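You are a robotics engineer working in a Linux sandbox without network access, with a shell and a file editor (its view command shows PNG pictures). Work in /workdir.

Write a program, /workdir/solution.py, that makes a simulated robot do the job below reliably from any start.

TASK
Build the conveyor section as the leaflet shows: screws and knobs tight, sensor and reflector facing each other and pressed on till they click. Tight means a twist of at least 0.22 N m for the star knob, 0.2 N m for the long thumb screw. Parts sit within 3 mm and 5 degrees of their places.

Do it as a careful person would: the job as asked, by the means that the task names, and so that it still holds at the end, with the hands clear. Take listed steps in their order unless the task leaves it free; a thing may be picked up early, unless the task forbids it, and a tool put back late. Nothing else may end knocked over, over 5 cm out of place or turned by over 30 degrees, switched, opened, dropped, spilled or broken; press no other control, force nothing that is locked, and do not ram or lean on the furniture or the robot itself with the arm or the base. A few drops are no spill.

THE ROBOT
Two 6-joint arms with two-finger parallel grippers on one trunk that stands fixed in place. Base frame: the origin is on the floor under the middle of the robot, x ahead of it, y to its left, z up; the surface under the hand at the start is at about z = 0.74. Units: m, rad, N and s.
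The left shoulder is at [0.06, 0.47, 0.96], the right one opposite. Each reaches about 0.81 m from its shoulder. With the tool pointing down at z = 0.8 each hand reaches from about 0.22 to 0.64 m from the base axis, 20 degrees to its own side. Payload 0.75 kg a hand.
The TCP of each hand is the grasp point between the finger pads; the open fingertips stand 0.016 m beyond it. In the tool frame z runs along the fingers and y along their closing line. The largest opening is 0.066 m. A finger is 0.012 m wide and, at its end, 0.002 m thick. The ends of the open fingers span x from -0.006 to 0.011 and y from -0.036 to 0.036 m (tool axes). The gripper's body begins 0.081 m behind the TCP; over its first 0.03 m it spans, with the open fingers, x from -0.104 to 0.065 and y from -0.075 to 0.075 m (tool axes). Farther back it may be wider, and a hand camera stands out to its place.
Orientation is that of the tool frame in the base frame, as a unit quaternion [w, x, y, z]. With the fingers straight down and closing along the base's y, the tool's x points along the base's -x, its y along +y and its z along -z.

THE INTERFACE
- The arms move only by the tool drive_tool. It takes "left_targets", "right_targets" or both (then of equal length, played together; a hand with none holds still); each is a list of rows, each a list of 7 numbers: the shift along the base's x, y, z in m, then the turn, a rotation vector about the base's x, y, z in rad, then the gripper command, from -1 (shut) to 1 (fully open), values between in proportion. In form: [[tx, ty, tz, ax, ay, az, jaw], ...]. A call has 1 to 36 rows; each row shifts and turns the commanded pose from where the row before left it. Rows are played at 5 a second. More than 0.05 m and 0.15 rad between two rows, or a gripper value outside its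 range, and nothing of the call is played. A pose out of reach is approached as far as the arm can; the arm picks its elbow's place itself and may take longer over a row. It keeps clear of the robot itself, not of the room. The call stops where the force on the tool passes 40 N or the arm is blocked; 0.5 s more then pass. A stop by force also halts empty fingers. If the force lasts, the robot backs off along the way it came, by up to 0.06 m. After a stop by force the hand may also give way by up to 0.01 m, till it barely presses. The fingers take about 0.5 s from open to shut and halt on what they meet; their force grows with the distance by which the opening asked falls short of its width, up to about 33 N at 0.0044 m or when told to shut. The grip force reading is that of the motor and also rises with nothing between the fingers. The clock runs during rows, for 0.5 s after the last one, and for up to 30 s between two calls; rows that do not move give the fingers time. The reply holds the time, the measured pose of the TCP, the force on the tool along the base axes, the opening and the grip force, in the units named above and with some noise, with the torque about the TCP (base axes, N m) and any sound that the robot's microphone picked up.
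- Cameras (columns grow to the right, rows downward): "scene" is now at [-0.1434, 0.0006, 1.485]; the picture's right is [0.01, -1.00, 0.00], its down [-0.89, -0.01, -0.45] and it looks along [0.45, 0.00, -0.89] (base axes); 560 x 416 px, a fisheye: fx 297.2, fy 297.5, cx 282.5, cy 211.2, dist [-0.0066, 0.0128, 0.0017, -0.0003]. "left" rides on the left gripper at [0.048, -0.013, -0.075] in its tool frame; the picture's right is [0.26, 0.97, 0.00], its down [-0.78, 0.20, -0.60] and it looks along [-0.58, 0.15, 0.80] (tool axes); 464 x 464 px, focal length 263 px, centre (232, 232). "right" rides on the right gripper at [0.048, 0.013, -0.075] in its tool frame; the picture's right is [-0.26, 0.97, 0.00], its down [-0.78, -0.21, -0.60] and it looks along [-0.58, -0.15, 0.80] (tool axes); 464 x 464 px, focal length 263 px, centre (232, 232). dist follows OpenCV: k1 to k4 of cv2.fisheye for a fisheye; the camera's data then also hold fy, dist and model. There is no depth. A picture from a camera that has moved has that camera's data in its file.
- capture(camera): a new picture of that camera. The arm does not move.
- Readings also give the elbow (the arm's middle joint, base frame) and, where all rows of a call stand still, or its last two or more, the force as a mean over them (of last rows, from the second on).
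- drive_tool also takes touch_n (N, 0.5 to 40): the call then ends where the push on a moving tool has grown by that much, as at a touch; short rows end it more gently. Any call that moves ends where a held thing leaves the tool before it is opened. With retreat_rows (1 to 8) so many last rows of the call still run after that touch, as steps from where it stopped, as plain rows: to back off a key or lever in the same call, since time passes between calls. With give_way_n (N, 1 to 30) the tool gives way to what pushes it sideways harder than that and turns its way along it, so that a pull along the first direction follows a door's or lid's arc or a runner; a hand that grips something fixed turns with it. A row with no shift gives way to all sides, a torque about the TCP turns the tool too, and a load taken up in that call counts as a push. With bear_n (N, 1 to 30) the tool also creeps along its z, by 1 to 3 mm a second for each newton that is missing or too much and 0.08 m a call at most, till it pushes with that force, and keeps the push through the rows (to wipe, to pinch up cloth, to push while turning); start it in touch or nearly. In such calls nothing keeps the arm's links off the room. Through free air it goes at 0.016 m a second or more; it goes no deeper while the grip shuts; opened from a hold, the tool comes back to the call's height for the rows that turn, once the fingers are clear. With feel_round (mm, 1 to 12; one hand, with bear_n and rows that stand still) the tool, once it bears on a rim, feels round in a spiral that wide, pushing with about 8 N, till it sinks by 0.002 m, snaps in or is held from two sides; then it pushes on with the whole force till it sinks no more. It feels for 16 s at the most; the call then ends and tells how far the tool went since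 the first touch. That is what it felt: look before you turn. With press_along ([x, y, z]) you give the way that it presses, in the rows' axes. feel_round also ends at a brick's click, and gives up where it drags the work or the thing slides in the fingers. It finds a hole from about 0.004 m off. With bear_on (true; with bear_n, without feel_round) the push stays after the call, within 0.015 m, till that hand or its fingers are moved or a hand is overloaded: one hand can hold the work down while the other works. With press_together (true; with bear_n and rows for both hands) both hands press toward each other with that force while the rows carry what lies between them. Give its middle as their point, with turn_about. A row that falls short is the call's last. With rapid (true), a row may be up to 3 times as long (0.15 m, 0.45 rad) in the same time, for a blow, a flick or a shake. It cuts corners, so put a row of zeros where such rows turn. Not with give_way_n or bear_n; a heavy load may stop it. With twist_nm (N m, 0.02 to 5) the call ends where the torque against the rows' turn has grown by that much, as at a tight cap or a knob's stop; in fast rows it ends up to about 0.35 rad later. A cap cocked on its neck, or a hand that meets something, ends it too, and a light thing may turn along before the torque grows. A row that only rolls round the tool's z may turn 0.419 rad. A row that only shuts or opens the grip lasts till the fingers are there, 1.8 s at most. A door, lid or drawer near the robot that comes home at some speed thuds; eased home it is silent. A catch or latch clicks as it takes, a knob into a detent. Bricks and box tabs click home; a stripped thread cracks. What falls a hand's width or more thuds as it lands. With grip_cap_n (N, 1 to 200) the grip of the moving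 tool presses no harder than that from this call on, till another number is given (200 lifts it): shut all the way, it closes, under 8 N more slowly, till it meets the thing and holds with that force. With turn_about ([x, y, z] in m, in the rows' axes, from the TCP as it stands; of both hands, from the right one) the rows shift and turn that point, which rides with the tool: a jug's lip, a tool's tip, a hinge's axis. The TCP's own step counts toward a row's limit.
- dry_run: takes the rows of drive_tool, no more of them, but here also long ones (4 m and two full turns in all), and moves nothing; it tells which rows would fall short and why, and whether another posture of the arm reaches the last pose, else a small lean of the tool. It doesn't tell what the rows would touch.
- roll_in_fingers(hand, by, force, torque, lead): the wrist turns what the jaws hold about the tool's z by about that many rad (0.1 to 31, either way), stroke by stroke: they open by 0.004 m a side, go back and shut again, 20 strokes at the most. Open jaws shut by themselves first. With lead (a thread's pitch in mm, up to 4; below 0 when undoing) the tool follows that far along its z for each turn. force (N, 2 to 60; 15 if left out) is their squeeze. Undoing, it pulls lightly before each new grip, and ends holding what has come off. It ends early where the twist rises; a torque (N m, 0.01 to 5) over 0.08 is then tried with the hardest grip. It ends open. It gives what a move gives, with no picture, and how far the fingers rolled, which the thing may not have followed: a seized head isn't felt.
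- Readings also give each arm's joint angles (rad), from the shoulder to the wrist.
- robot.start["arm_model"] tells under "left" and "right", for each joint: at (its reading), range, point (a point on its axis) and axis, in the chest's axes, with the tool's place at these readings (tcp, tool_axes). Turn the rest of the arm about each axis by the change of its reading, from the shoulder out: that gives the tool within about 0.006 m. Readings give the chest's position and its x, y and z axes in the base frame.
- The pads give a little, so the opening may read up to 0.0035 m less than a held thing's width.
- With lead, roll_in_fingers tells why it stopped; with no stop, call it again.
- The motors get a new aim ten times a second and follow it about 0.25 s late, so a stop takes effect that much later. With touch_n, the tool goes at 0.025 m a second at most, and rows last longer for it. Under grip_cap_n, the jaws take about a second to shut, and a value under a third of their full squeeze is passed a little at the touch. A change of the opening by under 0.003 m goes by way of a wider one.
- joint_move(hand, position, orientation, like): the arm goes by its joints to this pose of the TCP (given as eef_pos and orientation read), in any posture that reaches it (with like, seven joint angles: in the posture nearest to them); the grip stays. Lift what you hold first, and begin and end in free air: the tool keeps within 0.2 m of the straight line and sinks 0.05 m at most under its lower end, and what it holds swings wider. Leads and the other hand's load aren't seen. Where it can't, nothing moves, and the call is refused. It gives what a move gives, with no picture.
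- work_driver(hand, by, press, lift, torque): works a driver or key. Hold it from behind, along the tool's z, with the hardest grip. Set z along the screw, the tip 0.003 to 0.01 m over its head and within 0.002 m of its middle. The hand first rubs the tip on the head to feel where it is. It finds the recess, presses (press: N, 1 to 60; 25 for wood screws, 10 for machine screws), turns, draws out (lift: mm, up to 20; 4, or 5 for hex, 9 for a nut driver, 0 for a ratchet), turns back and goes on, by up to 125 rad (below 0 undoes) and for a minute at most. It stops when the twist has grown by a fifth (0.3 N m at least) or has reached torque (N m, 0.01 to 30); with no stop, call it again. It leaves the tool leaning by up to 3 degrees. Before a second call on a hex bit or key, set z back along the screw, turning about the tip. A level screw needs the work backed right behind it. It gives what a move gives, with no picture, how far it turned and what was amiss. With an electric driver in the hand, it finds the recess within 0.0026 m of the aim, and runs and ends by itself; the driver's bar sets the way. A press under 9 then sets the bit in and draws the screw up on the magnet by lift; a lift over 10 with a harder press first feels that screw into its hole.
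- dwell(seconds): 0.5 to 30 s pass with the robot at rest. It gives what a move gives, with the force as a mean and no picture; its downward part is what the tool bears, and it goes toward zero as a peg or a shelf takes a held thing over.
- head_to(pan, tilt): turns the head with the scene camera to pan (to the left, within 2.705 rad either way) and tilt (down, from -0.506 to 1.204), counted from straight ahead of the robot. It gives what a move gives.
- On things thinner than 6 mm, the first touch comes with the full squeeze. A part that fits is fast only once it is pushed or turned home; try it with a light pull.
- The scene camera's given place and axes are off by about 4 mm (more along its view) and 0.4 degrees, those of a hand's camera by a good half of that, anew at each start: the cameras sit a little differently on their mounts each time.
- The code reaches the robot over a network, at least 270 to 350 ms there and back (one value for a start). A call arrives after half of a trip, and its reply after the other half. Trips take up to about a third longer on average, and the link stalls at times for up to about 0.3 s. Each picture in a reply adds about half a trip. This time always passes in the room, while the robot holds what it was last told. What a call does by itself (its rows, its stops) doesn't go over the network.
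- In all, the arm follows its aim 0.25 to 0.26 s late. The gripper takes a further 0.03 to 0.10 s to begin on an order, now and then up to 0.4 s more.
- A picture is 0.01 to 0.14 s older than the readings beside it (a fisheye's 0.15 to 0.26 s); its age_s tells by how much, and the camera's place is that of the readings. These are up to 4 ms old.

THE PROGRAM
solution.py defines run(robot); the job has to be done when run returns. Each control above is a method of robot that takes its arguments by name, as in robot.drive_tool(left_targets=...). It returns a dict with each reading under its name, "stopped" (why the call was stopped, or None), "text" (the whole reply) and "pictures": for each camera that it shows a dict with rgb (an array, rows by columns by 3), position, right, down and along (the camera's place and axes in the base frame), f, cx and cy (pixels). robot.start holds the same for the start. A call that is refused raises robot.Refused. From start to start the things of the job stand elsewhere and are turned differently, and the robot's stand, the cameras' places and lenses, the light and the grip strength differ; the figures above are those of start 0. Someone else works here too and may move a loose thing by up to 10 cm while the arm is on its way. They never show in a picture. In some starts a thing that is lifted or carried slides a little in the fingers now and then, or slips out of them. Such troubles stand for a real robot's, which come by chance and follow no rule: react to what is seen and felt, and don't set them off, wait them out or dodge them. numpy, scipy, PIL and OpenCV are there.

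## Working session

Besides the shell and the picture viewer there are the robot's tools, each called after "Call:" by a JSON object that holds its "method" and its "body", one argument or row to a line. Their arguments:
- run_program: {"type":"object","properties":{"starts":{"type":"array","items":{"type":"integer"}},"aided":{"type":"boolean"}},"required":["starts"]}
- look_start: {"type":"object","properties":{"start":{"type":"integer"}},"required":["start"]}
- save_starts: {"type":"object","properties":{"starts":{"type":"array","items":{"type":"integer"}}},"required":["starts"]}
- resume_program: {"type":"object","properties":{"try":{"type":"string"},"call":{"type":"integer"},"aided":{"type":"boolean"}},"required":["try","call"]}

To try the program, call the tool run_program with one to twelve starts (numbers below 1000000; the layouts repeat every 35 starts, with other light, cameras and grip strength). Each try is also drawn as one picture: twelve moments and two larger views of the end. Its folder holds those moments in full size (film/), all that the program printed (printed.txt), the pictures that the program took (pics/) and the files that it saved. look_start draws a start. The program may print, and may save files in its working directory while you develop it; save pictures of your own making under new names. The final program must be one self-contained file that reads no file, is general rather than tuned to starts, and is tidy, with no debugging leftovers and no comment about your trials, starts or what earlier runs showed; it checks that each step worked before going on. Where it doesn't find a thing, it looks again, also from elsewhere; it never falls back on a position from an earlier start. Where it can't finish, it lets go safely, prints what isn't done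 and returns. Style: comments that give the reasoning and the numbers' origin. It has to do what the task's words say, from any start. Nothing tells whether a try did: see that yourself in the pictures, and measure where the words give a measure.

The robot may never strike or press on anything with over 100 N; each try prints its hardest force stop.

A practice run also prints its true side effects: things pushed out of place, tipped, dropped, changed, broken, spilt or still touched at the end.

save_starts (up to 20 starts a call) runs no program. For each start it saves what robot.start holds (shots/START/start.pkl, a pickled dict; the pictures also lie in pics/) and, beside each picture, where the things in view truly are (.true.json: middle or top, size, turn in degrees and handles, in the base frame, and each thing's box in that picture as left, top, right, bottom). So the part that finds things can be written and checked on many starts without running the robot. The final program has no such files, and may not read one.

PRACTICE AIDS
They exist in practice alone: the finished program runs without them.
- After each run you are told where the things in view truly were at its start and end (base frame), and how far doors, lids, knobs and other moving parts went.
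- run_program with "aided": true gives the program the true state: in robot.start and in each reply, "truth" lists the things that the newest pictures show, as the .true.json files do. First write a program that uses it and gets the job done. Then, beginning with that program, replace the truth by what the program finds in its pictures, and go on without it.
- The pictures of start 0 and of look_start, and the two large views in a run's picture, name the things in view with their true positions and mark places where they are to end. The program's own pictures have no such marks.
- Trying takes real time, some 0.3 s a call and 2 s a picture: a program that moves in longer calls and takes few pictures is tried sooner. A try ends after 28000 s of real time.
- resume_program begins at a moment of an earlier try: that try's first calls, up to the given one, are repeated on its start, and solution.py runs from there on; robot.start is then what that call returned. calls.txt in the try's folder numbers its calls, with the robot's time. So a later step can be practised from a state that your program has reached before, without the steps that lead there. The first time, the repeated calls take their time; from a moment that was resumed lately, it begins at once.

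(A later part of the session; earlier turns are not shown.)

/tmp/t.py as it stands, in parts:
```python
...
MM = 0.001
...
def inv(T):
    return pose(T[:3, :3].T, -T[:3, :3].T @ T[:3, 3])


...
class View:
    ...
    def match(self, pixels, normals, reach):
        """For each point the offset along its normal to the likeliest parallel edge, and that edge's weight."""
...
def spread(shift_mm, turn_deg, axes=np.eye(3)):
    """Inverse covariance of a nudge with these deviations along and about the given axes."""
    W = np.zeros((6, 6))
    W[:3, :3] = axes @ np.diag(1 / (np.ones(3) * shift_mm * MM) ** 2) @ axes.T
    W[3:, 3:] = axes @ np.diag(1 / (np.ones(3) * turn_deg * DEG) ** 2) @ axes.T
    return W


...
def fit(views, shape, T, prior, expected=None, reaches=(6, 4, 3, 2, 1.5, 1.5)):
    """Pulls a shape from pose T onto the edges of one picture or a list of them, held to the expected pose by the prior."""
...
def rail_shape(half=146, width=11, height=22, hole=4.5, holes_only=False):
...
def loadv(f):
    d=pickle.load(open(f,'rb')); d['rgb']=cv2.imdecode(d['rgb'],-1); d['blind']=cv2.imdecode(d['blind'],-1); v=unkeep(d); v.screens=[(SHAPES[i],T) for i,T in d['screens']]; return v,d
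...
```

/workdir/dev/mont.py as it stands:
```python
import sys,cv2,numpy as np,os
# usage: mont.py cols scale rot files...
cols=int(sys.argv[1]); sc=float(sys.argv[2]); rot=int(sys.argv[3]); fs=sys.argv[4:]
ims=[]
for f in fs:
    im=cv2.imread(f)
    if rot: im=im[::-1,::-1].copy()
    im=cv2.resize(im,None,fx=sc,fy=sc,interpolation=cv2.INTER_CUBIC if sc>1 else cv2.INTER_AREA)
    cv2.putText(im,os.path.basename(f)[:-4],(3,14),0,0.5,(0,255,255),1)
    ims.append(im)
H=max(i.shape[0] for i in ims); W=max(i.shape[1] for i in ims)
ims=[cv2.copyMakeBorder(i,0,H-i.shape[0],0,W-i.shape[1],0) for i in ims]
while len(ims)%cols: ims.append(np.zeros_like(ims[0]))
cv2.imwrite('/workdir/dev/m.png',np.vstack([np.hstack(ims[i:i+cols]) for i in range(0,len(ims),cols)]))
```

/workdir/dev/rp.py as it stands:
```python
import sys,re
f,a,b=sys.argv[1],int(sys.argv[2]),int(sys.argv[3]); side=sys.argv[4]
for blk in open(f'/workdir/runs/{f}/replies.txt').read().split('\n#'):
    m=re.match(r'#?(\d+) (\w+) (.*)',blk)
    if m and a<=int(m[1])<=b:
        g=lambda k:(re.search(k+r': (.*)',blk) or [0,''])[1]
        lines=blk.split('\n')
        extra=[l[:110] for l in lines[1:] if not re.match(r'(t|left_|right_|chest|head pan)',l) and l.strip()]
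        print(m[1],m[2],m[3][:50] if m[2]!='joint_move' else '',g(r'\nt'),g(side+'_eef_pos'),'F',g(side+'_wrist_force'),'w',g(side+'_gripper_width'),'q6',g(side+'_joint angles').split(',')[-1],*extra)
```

```bash
cd /workdir && python3 dev/mont.py 4 0.5 0 runs/038_start1050/v/{126,130,138,147}.jpg runs/038_start1048/v/{135,139,156,169}.jpg runs/038_start1053/v/{133,137,158,159}.jpg; cat > /tmp/x.py <<'E'
import glob,re
H=rail_shape(holes_only=True)
for run in sorted(glob.glob('/workdir/runs/038_*'))+['/workdir/runs/033_start1033','/workdir/runs/035_start1033']:
    out=[]
    for l in open(run+'/log.txt'):
        m=re.match(r'\s*[\d.]+ p(\d+) guide rail (\w+) score ([\d.]+) n (\d+)',l)
        if m and int(m[4])>192:
            v,d=loadv(run+'/v/%03d.pkl'%int(m[1])); T=d['found']
            f=fit(v,H,T,spread(0.7,0.2),reaches=(2,1.5)); g=fit(v,H,T,spread((3,0.7,0.7),0.2),reaches=(6,4,3,2,1.5))
            out.append('p%s %s h%.2f/%d w%.2f(%.1f)'%(m[1],m[3],f.score,f.count,g.score,0 if g.T is None else (inv(T)@g.T)[0,3]/MM))
    print(run[-4:],' | '.join(out))
E
cat src/p*.py dev/dbg.py /tmp/x.py > /tmp/t.py; python3 /tmp/t.py; sed -n '/^def fit/,/^def /p' src/p2_vision.py
```

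```text
1044 p15 0.90 h0.00/0 w0.00(0.0) | p19 0.94 h0.00/0 w0.00(0.0) | p125 0.90 h0.00/0 w0.00(0.0) | p129 0.66 h0.00/21 w0.00(0.0) | p133 0.94 h0.97/23 w0.97(0.0) | p146 0.90 h0.00/0 w0.00(0.0) | p150 0.62 h0.00/18 w0.00(0.0) | p154 0.96 h0.96/14 w0.97(0.1)
1045 p26 0.84 h0.00/0 w0.00(0.0) | p30 0.85 h0.00/0 w0.00(0.0) | p141 0.75 h0.69/30 w0.69(-0.1) | p149 0.85 h0.00/0 w0.00(0.0) | p153 0.72 h0.00/0 w0.00(0.0) | p157 0.77 h0.78/14 w0.78(-0.2) | p166 0.82 h0.78/30 w0.79(-0.1)
1046 p18 0.93 h0.00/0 w0.00(0.0) | p40 0.67 h0.00/0 w0.00(0.0) | p44 0.87 h0.00/0 w0.00(0.0)
1047 p19 0.86 h0.00/0 w0.00(0.0) | p23 0.84 h0.00/0 w0.00(0.0) | p206 0.82 h0.81/30 w0.81(-0.0) | p215 0.84 h0.84/30 w0.85(0.0)
1048 p22 0.95 h0.00/0 w0.00(0.0) | p26 0.94 h0.00/0 w0.00(0.0) | p32 0.85 h0.00/0 w0.00(0.0) | p135 0.45 h0.00/0 w0.00(0.0) | p143 0.44 h0.00/0 w0.00(0.0) | p147 0.41 h0.07/27 w0.07(-0.0) | p156 0.58 h0.00/0 w0.00(0.0) | p160 0.91 h0.89/30 w0.89(-0.1) | p169 0.93 h0.00/0 w0.00(0.0) | p173 0.65 h0.00/15 w0.00(0.0) | p177 0.90 h0.00/0 w0.00(0.0) | p181 0.65 h0.00/15 w0.00(0.0) | p185 0.60 h0.00/13 w0.00(0.0) | p193 0.59 h0.00/21 w0.00(0.0) | p197 0.91 h0.00/0 w0.00(0.0) | p201 0.89 h0.00/0 w0.00(0.0) | p205 0.90 h0.91/20 w0.90(0.2)
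1049 p30 0.94 h0.00/0 w0.00(0.0) | p34 0.93 h0.00/0 w0.00(0.0) | p158 0.93 h0.00/0 w0.00(0.0) | p162 0.68 h0.00/19 w0.00(0.0) | p166 0.93 h0.95/15 w0.95(0.1) | p175 0.93 h0.00/0 w0.00(0.0) | p179 0.63 h0.00/0 w0.00(0.0) | p183 0.93 h0.95/15 w0.95(-0.0) | p190 0.92 h0.94/30 w0.94(0.1)
1050 p19 0.94 h0.00/0 w0.00(0.0) | p23 0.94 h0.00/0 w0.00(0.0) | p126 0.93 h0.00/0 w0.00(0.0) | p130 0.68 h0.00/21 w0.00(-0.0) | p134 0.64 h0.00/27 w0.00(-0.0) | p138 0.56 h0.87/30 w0.87(0.0) | p147 0.95 h0.00/0 w0.00(0.0) | p151 0.70 h0.00/0 w0.00(0.0) | p155 0.95 h0.97/21 w0.97(-0.0)
1051 p21 0.86 h0.00/0 w0.00(0.0) | p25 0.86 h0.00/0 w0.00(0.0)
1052 p18 0.92 h0.00/0 w0.00(0.0) | p22 0.94 h0.00/0 w0.00(0.0) | p129 0.90 h0.00/0 w0.00(0.0) | p133 0.89 h0.00/0 w0.00(0.0) | p137 0.60 h0.00/27 w0.00(-0.0) | p141 0.64 h0.00/17 w0.00(0.0) | p145 0.92 h0.96/19 w0.96(-0.0) | p154 0.92 h0.92/30 w0.92(0.0)
1053 p18 0.93 h0.00/0 w0.00(0.0) | p22 0.92 h0.94/20 w0.94(0.1) | p133 0.86 h0.00/0 w0.00(0.0) | p137 0.57 h0.00/14 w0.00(-0.0) | p141 0.56 h0.00/13 w0.00(-0.0) | p145 0.87 h0.94/15 w0.94(-0.1) | p154 0.95 h0.00/0 w0.00(0.0) | p158 0.37 h0.00/0 w0.00(0.0) | p229 0.37 h0.00/0 w0.00(0.0) | p233 0.93 h0.94/15 w0.94(0.0)
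1057 p18 0.94 h0.00/0 w0.00(0.0) | p22 0.94 h0.00/0 w0.00(0.0) | p136 0.96 h0.00/0 w0.00(0.0) | p140 0.68 h0.00/15 w0.00(-0.0) | p144 0.56 h0.81/30 w0.82(0.1) | p151 0.76 h0.00/0 w0.00(0.0) | p161 0.54 h0.00/0 w0.00(0.0) | p201 0.36 h0.00/0 w0.00(0.0) | p208 0.52 h0.00/0 w0.00(0.0) | p248 0.35 h0.00/0 w0.00(0.0)
1058 p23 0.93 h0.00/0 w0.00(0.0) | p35 0.91 h0.00/0 w0.00(0.0) | p42 0.88 h0.00/0 w0.00(0.0) | p149 0.89 h0.90/30 w0.90(0.0) | p158 0.89 h0.90/30 w0.91(0.1)
1033 p26 0.91 h0.00/0 w0.00(0.0) | p32 0.95 h0.00/0 w0.00(0.0) | p39 0.90 h0.00/0 w0.00(0.0) | p43 0.61 h0.00/0 w0.00(0.0) | p47 0.64 h0.00/0 w0.00(0.0) | p154 0.89 h0.00/0 w0.00(0.0) | p163 0.65 h0.00/0 w0.00(0.0) | p179 0.66 h0.00/0 w0.00(0.0) | p195 0.66 h0.00/0 w0.00(0.0) | p211 0.66 h0.00/0 w0.00(0.0) | p227 0.65 h0.00/0 w0.00(0.0) | p243 0.65 h0.00/0 w0.00(0.0)
1033 p1 0.63 h0.00/0 w0.00(0.0) | p5 0.87 h0.96/19 w0.96(-0.1)
def fit(views, shape, T, prior, expected=None, reaches=(6, 4, 3, 2, 1.5, 1.5)):
    """Pulls a shape from pose T onto the edges of one picture or a list of them, held to the expected pose by the prior."""
    expected = T if expected is None else expected
    for reach in reaches:
        pulls = list(filter(None, (view.pulls(shape, T, reach) for view in (views if isinstance(views, list) else [views]))))
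        if not pulls:
            return Fit(T)
        J, offsets, weights, _ = (np.concatenate(part) for part in zip(*pulls))
        step, met, sureness = robust_step(J, offsets, weights, reach, prior, gap(expected, T))
        T = nudged(T, step)
    # Many parallel edges count little more than a few, or the sides of a long thing would outvote its ends.
    crowding = np.concatenate([0.02 + ((n @ n[::1 + len(n) // 100].T) ** 8).mean(1) for *_, n in pulls])
    return Fit(T, float(np.average(met, weights=crowding ** -0.8)), len(met), sureness)


def best_slides(views, shape, poses, slides, keep):
```

View /workdir/dev/m.png

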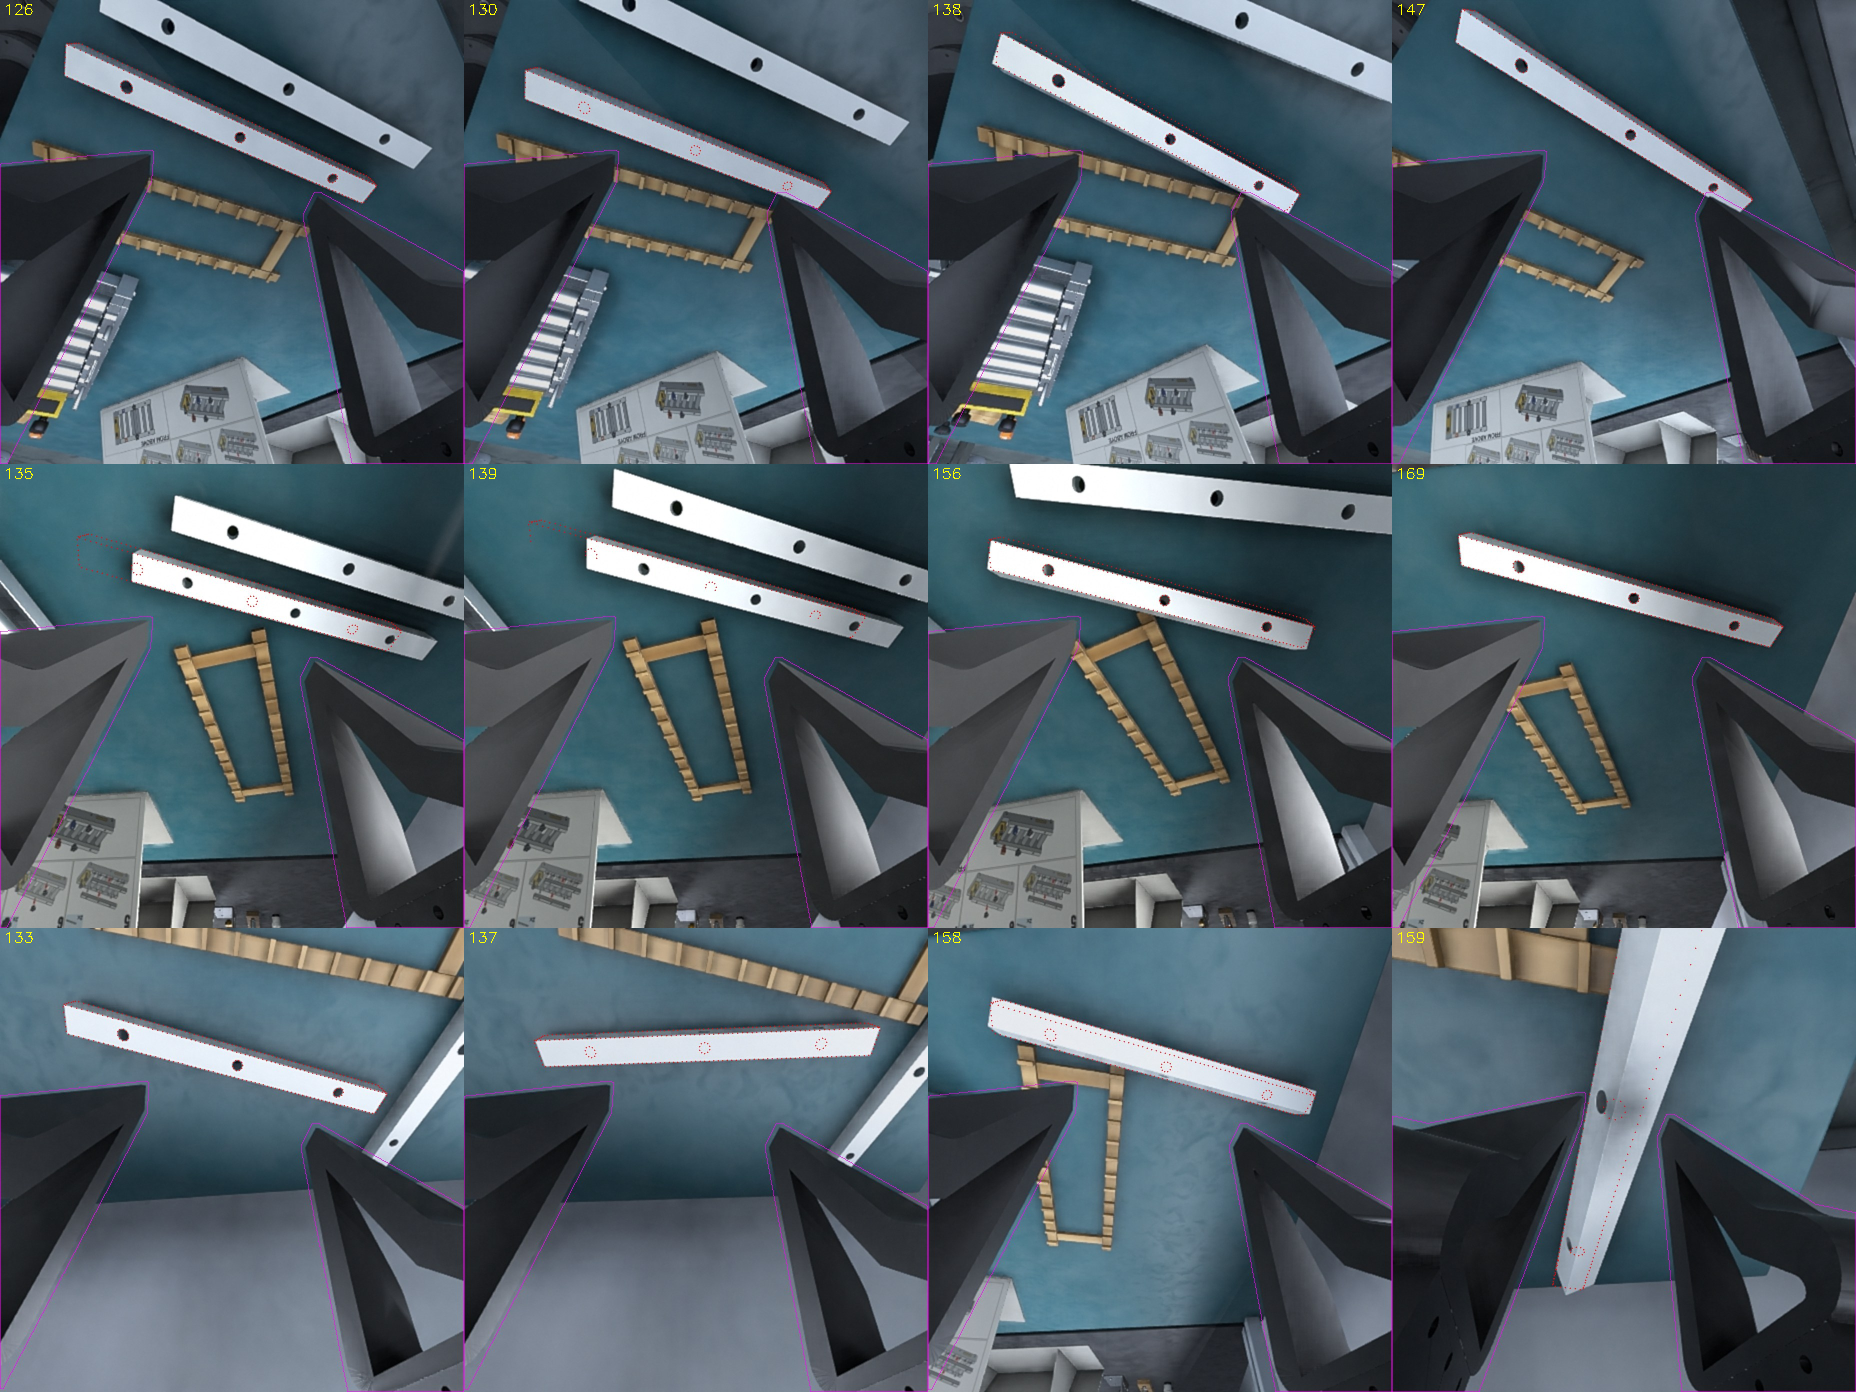

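```bash
cd /workdir && sed -n '/def edges/,/^def robust_step/p' src/p2_vision.py; sed -n '/^def best_slides/,$p' src/p2_vision.py
```

```text
    def edges(self, shape, T):
        """The visible edge points of a shape at pose T, and their tangents."""
        eye = carry(inv(T), self.T[:3, 3])
        local, tangents = shape.outline(eye)
        points = carry(T, local)
        keep = np.flatnonzero(self.sees(self.pixels(points)))
        keep = keep[~shape.hides(local[keep], eye)]
        sight, size = self.cone(shape, T)
        for other, where in self.screens:
            other_sight, other_size = self.cone(other, where)
            if norm(sight - other_sight) < size + other_size and (other is not shape or norm(where[:3, 3] - T[:3, 3]) > 0.015):
                back = inv(where)
                keep = keep[~other.hides(carry(back, points[keep]), carry(back, self.T[:3, 3]), grow=0.5 * MM)]
        return points[keep], tangents[keep] @ T[:3, :3].T

    def match(self, pixels, normals, reach):
        """For each point the offset along its normal to the likeliest parallel edge, and that edge's weight."""
        steps = np.arange(-reach - 1, reach + 1.01, 0.5)
        along = np.c_[normals[:, 1], -normals[:, 0]]
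        gx = gy = 0
        for k in (-1.2, 0, 1.2):
            where = ((pixels + k * along)[:, None] + normals[:, None] * steps[:, None]).astype(np.float32)
            gx = gx + cv2.remap(self.gx, where, None, cv2.INTER_LINEAR) / 3
            gy = gy + cv2.remap(self.gy, where, None, cv2.INTER_LINEAR) / 3
        across, beside = (np.linalg.norm(gx * d[:, 0, None, None] + gy * d[:, 1, None, None], axis=2)
                          for d in (normals, along))
        g = (across - beside).clip(0)
        mid = g[:, 1:-1]
        weight = mid ** 2 / (mid ** 2 + self.EDGE ** 2) * (mid > g[:, :-2]) * (mid >= g[:, 2:])
        k = np.argmax(weight * np.exp(-0.5 * (steps[1:-1] / (0.6 * reach)) ** 2), 1)
        row = np.arange(len(pixels))
        a, b, c = g[row, k], g[row, k + 1], g[row, k + 2]
        peak = 0.25 * (a - c) / np.minimum(a - 2 * b + c, -1e-9)
        return steps[k + 1] + peak * (weight[row, k] > 0), weight[row, k]

    def pulls(self, shape, T, reach):
        """For each visible edge point of a shape: how a nudge moves it across its edge, and its match and normal."""
        points, tangents = self.edges(shape, T)
        if len(points) < 12:
            return None
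        pixels, normals = self.pixels(points), self.normals(points, tangents)
        J = np.stack([((self.pixels(points + 1e-5 * e) - pixels) * normals).sum(1) / 1e-5 for e in np.eye(3)], 1)
        return (np.c_[J, np.cross(points - T[:3, 3], J)], *self.match(pixels, normals, reach), normals)

    @cached_property
    def maps(self):
        """Blurred edge strength, for each of eight directions."""
        maps = []
        for turn in np.arange(8) * math.pi / 8:
            c, s = math.cos(turn), math.sin(turn)
            g = (np.linalg.norm(self.gx * c + self.gy * s, axis=2)
                 - 1.5 * np.linalg.norm(self.gy * c - self.gx * s, axis=2)).clip(0)
            maps.append(cv2.GaussianBlur(g * g / (g * g + self.EDGE ** 2), (0, 0), 1.6))
        return np.array(maps)

    def directions(self, points, tangents):
        normals = self.normals(points, tangents)
        return np.round(np.arctan2(normals[:, 1], normals[:, 0]) / (math.pi / 8)).astype(int) % 8

    def mute_known(self):
        """Takes the edges of the known things out of the maps, so that a search is not drawn to them."""
        points, tangents = (np.vstack(part) for part in zip(*(self.edges(shape, T) for shape, T in self.screens)))
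        known = np.zeros(self.maps.shape, np.uint8)
        known[(self.directions(points, tangents), *np.round(self.pixels(points)).astype(int).T[::-1])] = 1
        for k in range(8):
            self.maps[k][cv2.dilate(known[k - 1] | known[k] | known[k - 7], np.ones((7, 7), np.uint8)) > 0] *= 0.25

    def agreement(self, points, tangents):
        """Mean edge strength under each of several outlines (first axis); quick and blurred, for searching."""
        pixels = self.pixels(points)
        seen = self.sees(pixels)
        i = np.round(pixels).astype(int) * seen[..., None]
        return np.where(seen, self.maps[self.directions(points[len(points) // 2], tangents), i[..., 1], i[..., 0]], 0.08).mean(1)


class Fit:
    """A pose found by edge matching. score is the share of the outline that met an edge,
    count the number of visible outline points, and sureness the inverse covariance of a nudge."""

    def __init__(self, T, score=0.0, count=0, sureness=np.zeros((6, 6))):
        self.T, self.score, self.count, self.sureness = T, score, count, sureness


def spread(shift_mm, turn_deg, axes=np.eye(3)):
    """Inverse covariance of a nudge with these deviations along and about the given axes."""
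    W = np.zeros((6, 6))
    W[:3, :3] = axes @ np.diag(1 / (np.ones(3) * shift_mm * MM) ** 2) @ axes.T
    W[3:, 3:] = axes @ np.diag(1 / (np.ones(3) * turn_deg * DEG) ** 2) @ axes.T
    return W


def robust_step(J, offsets, weights, reach, prior, pull):
def best_slides(views, shape, poses, slides, keep):
    """Each pose goes by whichever of the slides suits the pictures best; gives the few that then suit best."""
    found = []
    for T in poses:
        scores = np.zeros(len(slides))
        for view in views:
            points, tangents = view.edges(shape, T)
            if len(points) >= 12:
                some = slice(None, None, 1 + len(points) * len(views) // 150)
                scores += view.agreement(points[some] + slides[:, None], tangents[some])
        found.append((scores.max(), shifted(T, slides[np.argmax(scores)])))
    return [T for _, T in sorted(found, key=lambda f: -f[0])[:keep]]


def search(view, shape, T, span, turns, keep=4):
    """The likeliest poses among T slid up to span over the table and turned about the vertical."""
    step = 2.5 * norm(T[:3, 3] - view.T[:3, 3]) / view.focal[0]  # the edge maps are that many pixels wide
    grid = np.arange(-math.ceil(span / step), math.ceil(span / step) + 1) * step
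    slides = np.array([(x, y, 0) for x in grid for y in grid])
    middle = carry(T, shape.middle)
    found = []
    for turn in turns:
        turned = swivelled(T, middle, EZ * turn)
        points, tangents = view.edges(shape, turned)
        if len(points) >= 12:
            some = slice(None, None, 1 + len(points) // 160)
            scores = view.agreement(points[some] + slides[:, None], tangents[some])
            for _ in range(keep):
                k = np.argmax(scores)
                found.append((scores[k], turn, slides[k], shifted(turned, slides[k])))
                scores[np.linalg.norm(slides - slides[k], axis=1) < 2.5 * step] = -1
    size = np.ptp(shape.points, axis=0).max() / 2
    chosen = []
    for _, turn, slide, where in sorted(found, key=lambda f: -f[0]):
        if len(chosen) < keep and all(norm(slide - s) + abs(wrap(turn - t)) * size > 2.4 * step for t, s, _ in chosen):
            chosen.append((turn, slide, where))
    return [where for _, _, where in chosen]


def search_aim(view, shape, T, keep=6):
    """The likeliest poses if the camera is aimed up to 7 degrees otherwise than it reads."""
    points, tangents = view.edges(shape, T)
    if len(points) < 12:
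        return []
    some, eye = slice(None, None, 1 + len(points) // 250), view.T[:3, 3]
    grid = np.arange(-32, 33, 2.5) / view.focal[0]
    turns = np.array([(a, b, c * DEG) for a in grid for b in grid for c in (-6, -4, -2, 0, 2, 4, 6)])
    Rs = rot(turns @ view.T[:3, :3].T)
    scores = view.agreement(np.einsum("kij,nj->kni", Rs, points[some] - eye) + eye, tangents[some])
    found = []
    for _ in range(keep):
        k = np.argmax(scores)
        found.append(pose(Rs[k], eye - Rs[k] @ eye) @ T)
        scores[np.linalg.norm((turns - turns[k])[:, :2], axis=1) < 7 / view.focal[0]] = -1
    return found
```

```bash
cd /workdir && awk '/checkpoint.*fitting the end stop/{f=1} f' runs/038_start1046/log.txt | grep -v "slid?" | cut -c1-150 | head -75; echo; awk '/checkpoint.*roller 3/{f=1} f' runs/038_start1051/log.txt | grep -v "slid?" | cut -c1-150 | head -60
```

```text
== checkpoint 377 fitting the end stop t=835
 844.4 p106 end stop right score 0.75 n 261 [ 0.7 -0.2  0.4 -0.  -0.   0. ]
plan end stop right 1.52 6 24
 849.2 p107 end stop right score 0.77 n 205 [ 1.3  0.2  0.6 -0.  -0.   0.1]
  grip 11.7 of 12.0 [-1.5 -0.  -1.5  0.   0.5 -0. ]
 860.4 p108 held end stop right score 0.63 n 159 [ 0.3  0.1 -0.4  0.2  0.  -0.1]
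 865.1 p109 held end stop right score 0.65 n 160 [-0.   0.3 -0.4 -0.1  0.2 -0.2]
 865.1 p110 frame right score 0.58 n 24 [-0.1  0.4 -0.   0.  -0.  -0. ]
  align [ 0.1  1.7 -6.   0.3 -0.3  0.2] lean 6
 868.5 p111 held end stop right score 0.63 n 159 [-0.   0.3 -0.4 -0.1  0.2 -0.2]
 868.5 p112 frame right score 0.61 n 22 [-0.   0.4 -0.  -0.  -0.  -0. ]
  align [ 1.6  1.1 -5.1  0.2 -0.2  0. ] lean 6
   peck 0 [0. 0.] [-0.  -0.2 -0.3  0.  -0.1  0. ]
 883.6 p113 frame right score 0.57 n 543 [ 0.5  0.  -0.4 -0.3 -0.3  0.1]
 883.6 p114 seated end stop right score 0.80 n 224 [-2.2 -1.2 -0.4  0.4  0.   0. ]
  stop off 2.5
== checkpoint 405 fitting the far thumb screw t=884
 885.7 p115 frame right score 0.55 n 541 [ 0.2 -0.2 -0.4 -0.2 -0.2  0. ]
 885.7 p116 seated end stop right score 0.82 n 224 [-0.2  0.  -0.3  0.3  0.  -0.1]
  stop off 2.7
 891.2 p117 thumb screw right score 0.49 n 157 [ 1.   0.8 -0.4  0.   0.1 -1.2]
plan thumb screw right 3.42 -46 37
 895.4 p118 thumb screw right score 0.50 n 147 [ 1.9  2.9  0.2 -0.1 -0.3 -1.9]
  grip 24.2 of 25.0 [ 0.2 -0.2 -0.8 -0.1 -0.1 -0.1]
 905.4 p119 held thumb screw right score 0.63 n 106 [ 1.4 -0.1 -0.1 -0.2  0.4 -0.5]
 912.4 p120 held thumb screw right score 0.60 n 111 [ 1.9  1.5 -1.4  1.  -1.3 -0.1]
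 912.4 p121 frame right score 0.64 n 187 [ 0.2 -0.6 -0.1  0.1  0.  -0. ]
  align [  1.4   1.  -11.8  -0.7   1.4  -0.1] lean 44
 915.5 p122 held thumb screw right score 0.62 n 111 [-0.   0.1 -0.   0.1  0.1 -0.1]
 915.5 p123 frame right score 0.57 n 191 [ 0.4 -0.   0.2 -0.1 -0.1 -0.1]
  align [ -0.7  -0.4 -12.7  -0.5   0.2  -0.3] lean 44
   peck 0 [0. 0.] [-0.6 -0.5  0.1 -0.2  0.5 -0.2]
  down [ 0.4  1.  -1.3  0.1  0.   0.2] [-0.2  0.4  4.4]
== checkpoint 432 starting the far thumb screw t=928
 932.1 p124 frame right score 0.56 n 540 [ 0.1  0.1 -0.5 -0.2 -0.2 -0. ]
 932.1 p125 seated end stop right score 0.74 n 179 [-2.  -0.2 -0.2  0.3 -0.  -0.7]
  stop off 4.8
 938.0 p126 frame right score 0.63 n 164 [ 0.4 -0.  -0.1 -0.1 -0.2 -0. ]
 938.0 p127 seated thumb screw right score 0.28 n 76 [-1.8 -1.5  0.  -3.2  6.3 -0.3]
 944.7 p128 frame right score 0.59 n 331 [-0.1  0.2  0.  -0.1 -0.1  0. ]
 944.7 p129 seated thumb screw right score 0.34 n 83 [-1.1 -0.3 -0.1  8.8 -1.8  0.1]
   straddle [-0.1 -0.1  1.3] lean [10.15 -3.54 -0.  ] False
TROUBLE starting the far thumb screw the grip on the thumb screw closed to 0 mm 
== checkpoint 448 starting the far thumb screw t=964
 969.0 p130 frame right score 0.57 n 523 [-0.1  0.1 -0.2 -0.2 -0.2 -0. ]
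 969.0 p131 seated end stop right score 0.76 n 174 [ 0.  -0.1 -0.1  0.2  0.   0. ]
  stop off 4.8
 974.9 p132 frame right score 0.65 n 149 [ 0.2  0.   0.  -0.1 -0.1  0. ]
 974.9 p133 seated thumb screw right score 0.26 n 84 [-1.1 -0.7  0.  -2.2  3.   0. ]
 981.8 p134 frame right score 0.60 n 325 [ 0.1  0.1  0.1 -0.  -0.1  0. ]
 981.8 p135 seated thumb screw right score 0.34 n 72 [ 0.  -1.2 -0.   5.4 -6.2  0.6]
   straddle [ 0.7  0.2 -0.7] lean [ 6.96 -7.29 -0.  ] False
TROUBLE starting the far thumb screw the grip on the thumb screw closed to 0 mm 
== checkpoint 464 starting the far thumb screw t=1001
1005.8 p136 frame right score 0.57 n 526 [-0.2 -0.1 -0.2 -0.2 -0.2 -0.1]
1005.8 p137 seated end stop right score 0.78 n 174 [-0.2  0.  -0.2  0.3 -0.  -0.1]
  stop off 4.9
1011.7 p138 frame right score 0.65 n 151 [ 0.6  0.1 -0.1 -0.1 -0.2 -0.1]
1011.7 p139 seated thumb screw right score 0.27 n 89 [-0.3 -1.2  0.1 -2.7  1.5 -0.2]
1018.5 p140 frame right score 0.59 n 322 [-0.2 -0.1  0.1 -0.  -0.1  0. ]
1018.5 p141 seated thumb screw right score 0.34 n 72 [ 0.9 -1.1 -0.1  5.5 -6.2  0.6]
   straddle [0.6 0.3 0.4] lean [ 7.06 -6.32 -0.  ] False
TROUBLE starting the far thumb screw the grip on the thumb screw closed to 0 mm 
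== checkpoint 480 starting the far thumb screw t=1038
1042.6 p142 frame right score 0.56 n 527 [-0.2 -0.2 -0.3 -0.2 -0.2  0. ]
1042.6 p143 seated end stop right score 0.79 n 174 [ 0.   0.1 -0.1  0.3  0.   0. ]
  stop off 4.9
1048.5 p144 frame right score 0.62 n 161 [ 0.3  0.4  0.  -0.  -0.1 -0. ]
1048.5 p145 seated thumb screw right score 0.26 n 86 [-1.3  1.7  0.1 -0.1  2.9  0.2]
1055.2 p146 frame right score 0.60 n 325 [-0.1 -0.   0.1 -0.1 -0.1 -0. ]
1055.2 p147 seated thumb screw right score 0.30 n 72 [-0.1 -1.3  0.2  5.3 -6.4  0.5]
1057.5 p148 frame right score 0.60 n 453 [-0.3  0.   0.1 -0.1 -0.3  0. ]
1057.5 p149 seated thumb screw right score 0.36 n 84 [-0.9 -1.7 -0.1  5.7 -1.7 -0. ]
   straddle [1.4 0.8 1. ] lean [ 8.08 -3.14 -0.  ] False
TROUBLE starting the far thumb screw the grip on the thumb screw closed to 0 mm 

== checkpoint 163 fitting the roller 3 t=401
 404.8 p49 roller left score 0.66 n 144 [ 0.6  0.3  0.4  0.  -0.  -0.1]
plan roller left 0.21 0 40
 409.9 p50 roller left score 0.78 n 103 [-0.4  0.6  0.1 -0.   0.   0.1]
  grip 27.1 of 28.0 [ 0.   0.4 -1.1  0.1  0.1  0. ]
 420.2 p51 held roller left score 0.66 n 79 [ 0.   0.1  0.3  0.  -0.   0. ]
TROUBLE fitting the roller 3 the roller slipped out of the fingers 
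 434.1 p52 stock left score 0.00 n 0 None
   merit 0.14 roller [0.44 0.31] score 0.20
 437.2 p53 stock left score 0.00 n 0 None
   merit 0.07 roller [0.46 0.34] score 0.14
 442.0 p54 stock left score 0.00 n 0 None
   merit 0.00 roller [0.64 0.35] score 0.42
 448.6 p55 stock left score 0.00 n 0 None
   merit 0.00 roller [0.59 0.36] score 0.15
 448.6 p56 hunt roller left score 0.34 n 210 [0. 0. 0. 0. 0. 0.]
== checkpoint 189 fitting the roller 3 t=449
 481.5 p57 roller left score 0.59 n 144 [ 0.7 -0.2  0.5  0.  -0.  -0.2]
plan roller left 0.21 0 40
 486.6 p58 roller left score 0.78 n 102 [-0.5  0.7  0.3 -0.   0.   0.3]
  grip 27.0 of 28.0 [-0.6  0.3  0.5 -0.  -0.1 -0.1]
 492.5 p59 held roller left score 0.64 n 80 [-0.1  0.2  0.4 -0.1  0.  -0. ]
 497.7 p60 held roller left score 0.70 n 81 [ 0.6  0.4  0.1  0.  -0.2 -0.1]
 497.7 p61 frame left score 0.81 n 41 [-0.2 -0.3  0.   0.  -0.   0. ]
  align [  1.1  -1.5 -19.6  -0.2  -0.   -0.1] lean 0
 500.9 p62 held roller left score 0.64 n 81 [ 0.4  0.3  0.1  0.  -0.2 -0.1]
 500.9 p63 frame left score 0.79 n 40 [-0.  -0.2  0.1  0.  -0.1  0.1]
  align [  1.   -1.1 -18.1  -0.1  -0.    0.3] lean 0
   peck 0 [0. 0.] [ 0.1  0.3  7.6 -0.   0.   0.2]
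  down [ 0.  -0.  -0.   0.   0.1  0.2] [-0.9  1.8  7.6]
 513.3 p64 frame left score 0.66 n 113 [-0.2 -0.  -0.   0.  -0.1  0. ]
 513.3 p65 seated roller left score 0.66 n 108 [ 0.1 -0.2  0.3 -0.   0.6  0.3]
== checkpoint 211 fitting the roller 4 t=513
 523.3 p66 roller left score 0.58 n 144 [-0.2  0.3  0.3 -0.   0.   0.7]
plan roller left 0.21 0 40
 528.3 p67 roller left score 0.71 n 103 [-0.7  0.4  0.6 -0.   0.   0.1]
  grip 27.2 of 28.0 [-0.4  0.6 -0.5  0.   0.   0.3]
 535.2 p68 held roller left score 0.58 n 80 [-0.1  0.3  0.4  0.1 -0.  -0.1]
 541.2 p69 held roller left score 0.62 n 79 [ 0.7  0.1  0.5  0.  -0.1 -0. ]
 541.2 p70 frame left score 0.58 n 58 [-0.2  0.2 -0.2 -0.1 -0.   0.1]
  align [ -0.9  -1.1 -20.4  -0.4  -0.4  -0.2] lean 0
 544.4 p71 held roller left score 0.62 n 79 [ 0.7  0.1  0.5  0.  -0.1  0. ]
 544.4 p72 frame left score 0.60 n 55 [-0.   0.2  0.  -0.  -0.1  0. ]
  align [ -0.1  -0.  -20.2  -0.1  -0.1  -0. ] lean 0
   peck 0 [0. 0.] [-0.3  0.4  6.6 -0.   0.2  0. ]
  down [ 0.3 -0.3 -0.7 -0.2  0.   0. ] [ 0.5 -0.8  8.2]
 557.0 p73 frame left score 0.64 n 101 [-0.3  0.1  0.   0.1 -0.1  0. ]
 557.0 p74 seated roller left score 0.65 n 102 [-1.   0.4  0.5 -0.   0.1  0.1]
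== checkpoint 234 fitting the roller 5 t=557
 567.1 p75 roller left score 0.55 n 144 [-2.4  1.1  0.2  0.  -0.  -0. ]
plan roller left 0.36 0 40
 572.2 p76 roller left score 0.76 n 105 [-0.1  0.4  0.6  0.  -0.   0.9]
  grip 26.6 of 28.0 [-0.5  0.6 -0.7 -0.1  0.2  0.3]
 583.8 p77 held roller left score 0.75 n 78 [-0.2  0.4  0.4  0.2 -0.   0. ]
 590.2 p78 held roller left score 0.67 n 79 [ 0.3  0.3  0.5 -0.  -0.   0.1]
 590.2 p79 frame left score 0.68 n 45 [ 0.2 -0.4 -0.1 -0.  -0.   0. ]
  align [  1.3  -0.7 -20.7  -0.2   0.   -0.1] lean 6
 593.5 p80 held roller left score 0.68 n 79 [ 0.3  0.3  0.5 -0.   0.   0.1]
 593.5 p81 frame left score 0.71 n 41 [-0.  -0.2 -0.1  0.  -0.  -0. ]
  align [  0.6  -0.2 -18.5   0.   -0.1   0.1] lean 6
```

```bash
cd /workdir && awk '/checkpoint.*roller 6/{f=1} f' runs/038_start1051/log.txt | grep -v "slid?" | cut -c1-150 | tail -32; python3 dev/mont.py 4 0.5 0 runs/038_start1046/v/{114,122,125,127,129,133,135,149}.jpg runs/038_start1051/v/{052,053,054,056}.jpg; python3 dev/rp.py 038_start1046 424 448 right | cut -c1-150
```

```text
 629.0 p84 frame left score 0.68 n 538 [ 0.2 -0.6 -0.1  0.1 -0.2 -0. ]
 629.0 p85 roller left score 0.52 n 129 [-0.2 -0.6  0.4 -0.   0.   0.1]
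plan roller left 0.90 -6 40
 634.9 p86 frame left score 0.45 n 166 [-0.1  0.4  0.2  0.2 -0.1 -0. ]
 634.9 p87 roller left score 0.69 n 101 [-0.2  0.6  0.4 -0.   0.1  0.1]
  grip 26.8 of 28.0 [ 0.1 -0.3  0.4 -0.1  0.2  0.1]
 645.3 p88 held roller left score 0.65 n 78 [ 0.2  0.   0.1  0.  -0.1 -0.1]
 650.0 p89 held roller left score 0.78 n 77 [ 0.3  0.1  0.2  0.  -0.   0. ]
 650.0 p90 frame left score 0.75 n 75 [-0.1  0.1 -0.2  0.1  0.  -0. ]
  align [  0.6  -2.9 -19.3  -0.6  -0.3  -0.2] lean 13
 653.3 p91 held roller left score 0.75 n 77 [ 0.3  0.1  0.1  0.  -0.2 -0. ]
 653.3 p92 frame left score 0.75 n 72 [-0.1  0.2 -0.2  0.1  0.  -0. ]
  align [  0.2  -0.2 -17.6  -0.2   0.    0.1] lean 13
   peck 0 [0. 0.] [-0.2  0.7  4.9  0.2  0.1  0.1]
  down [ 0.7 -1.1  0.5 -0.2 -0.1  0. ] [ 1.1 -1.3  6.4]
 663.6 p93 frame left score 0.72 n 122 [ 0.   0.1 -0.1  0.   0.  -0.1]
 663.6 p94 seated roller left score 0.71 n 100 [-0.1 -0.3  1.1 -0.   0.3  0.1]
== checkpoint 285 fitting the roller 3 t=664
 674.3 p95 roller left score 0.51 n 88 [-2.4  0.8  0.1  0.  -0.  -0.2]
TROUBLE fitting the roller 3 neither hand can bring the roller to its place 
== checkpoint 291 fitting the roller 3 t=701
 737.1 p96 roller left score 0.41 n 90 [ 7.2  0.6 -0.1  0.  -0.   0. ]
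TROUBLE fitting the roller 3 neither hand can bring the roller to its place 
== checkpoint 297 fitting the roller 3 t=762
 798.5 p97 roller left score 0.54 n 85 [-6.7 -0.5  0.2  0.  -0.   0. ]
TROUBLE fitting the roller 3 neither hand can bring the roller to its place 
== checkpoint 303 fitting the roller 3 t=824
 859.9 p98 roller left score 0.41 n 91 [ 6.5  0.4 -0.1  0.  -0.   0. ]
TROUBLE fitting the roller 3 neither hand can bring the roller to its place 
== checkpoint 309 fitting the roller 3 t=884
 920.1 p99 roller left score 0.53 n 86 [-6.3 -0.5  0.2  0.  -0.  -0. ]
TROUBLE fitting the roller 3 neither hand can bring the roller to its place 
425 drive_tool {'right_targets': 1} 917.6 [0.421, -0.0322, 0.8698] F [-1.9, -4.8, 1.1] w 0.0242 q6  1.147] right joints allow a turn about the tool's 
426 drive_tool {'right_targets': 1} 918.7 [0.4209, -0.0305, 0.8703] F [-3.7, -6.0, 0.8] w 0.0242 q6  1.143] right joints allow a turn about the tool's
427 drive_tool {'right_targets': 7} 921.0 [0.4196, -0.0304, 0.8591] F [-0.7, -0.4, 1.1] w 0.0242 q6  1.197] right joints allow a turn about the tool's
428 drive_tool {'right_targets': 1} 922.1 [0.4195, -0.0296, 0.8573] F [-0.2, 0.4, 4.4] w 0.0242 q6  1.237] right joints allow a turn about the tool's 
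429 joint_move  923.2 [0.4197, -0.0295, 0.8576] F [-0.1, -1.3, -1.0] w 0.0242 q6  1.218] stops so far: 1
430 drive_tool {'right_targets': 1} 924.5 [0.4206, -0.0297, 0.8586] F [1.3, 0.8, -0.3] w 0.0362 q6  1.232] right joints allow a turn about the tool's 
431 drive_tool {'right_targets': 5} 926.4 [0.4012, -0.0422, 0.8861] F [3.0, 4.4, -2.9] w 0.0362 q6  1.204] right joints allow a turn about the tool's 
432 joint_move  927.5 [0.4006, -0.043, 0.8853] F [-1.4, -1.7, -2.2] w 0.0362 q6  1.194] stops so far: 1
433 drive_tool {'right_targets': 18} 932.1 [0.3949, -0.0183, 0.9006] F [-7.5, -8.7, -1.5] w 0.066 q6  -0.77] right joints allow a turn about the tool'
435 drive_tool {'right_targets': 20} 938.0 [0.4366, -0.0275, 0.8866] F [-7.5, -7.9, -1.1] w 0.0369 q6  -2.943] right joints allow a turn about the too
437 drive_tool {'right_targets': 25} 944.7 [0.4223, -0.0305, 0.9313] F [-1.6, -4.4, -2.5] w 0.066 q6  -0.089] right joints allow a turn about the tool
439 drive_tool {'right_targets': 25} 951.5 [0.4326, -0.0395, 0.883] F [-0.4, -0.8, 0.8] w 0.037 q6  -2.946] right joints allow a turn about the tool's
440 drive_tool {'right_targets': 1} 952.6 [0.432, -0.039, 0.8855] F [0.0, 0.4, -2.8] w 0.037 q6  -2.946] right joints allow a turn about the tool's z 
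441 drive_tool {'right_targets': 1} 953.8 [0.4336, -0.0372, 0.8898] F [6.5, 7.7, -1.5] w 0.037 q6  -2.946] right joints allow a turn about the tool's 
442 drive_tool {'right_targets': 5} 955.7 [0.4322, -0.039, 0.8581] F [1.3, 1.6, 1.9] w 0.037 q6  -2.946] right joints allow a turn about the tool's z 
443 drive_tool {'right_targets': 1} 957.0 [0.4297, -0.0409, 0.8529] F [-7.8, -8.9, -0.7] w 0.0 q6  -2.946] right joints allow a turn about the tool's 
444 joint_move  958.1 [0.4294, -0.0409, 0.8531] F [-0.2, 0.2, -1.3] w 0.0 q6  -2.946] stops so far: 1
445 joint_move  959.3 [0.4297, -0.0408, 0.8532] F [-0.6, -1.5, -0.6] w 0.0 q6  -2.946] stops so far: 1
446 drive_tool {'right_targets': 1} 961.1 [0.4293, -0.041, 0.8533] F [-0.5, -0.2, -1.3] w 0.0122 q6  -2.946] right joints allow a turn about the tool'
447 drive_tool {'right_targets': 6} 963.1 [0.4298, -0.04, 0.8941] F [0.1, 0.6, -3.7] w 0.0122 q6  -2.946] right joints allow a turn about the tool's z
448 joint_move  964.2 [0.431, -0.0391, 0.8951] F [6.0, 5.6, 0.4] w 0.0122 q6  -2.946] stops so far: 1
```

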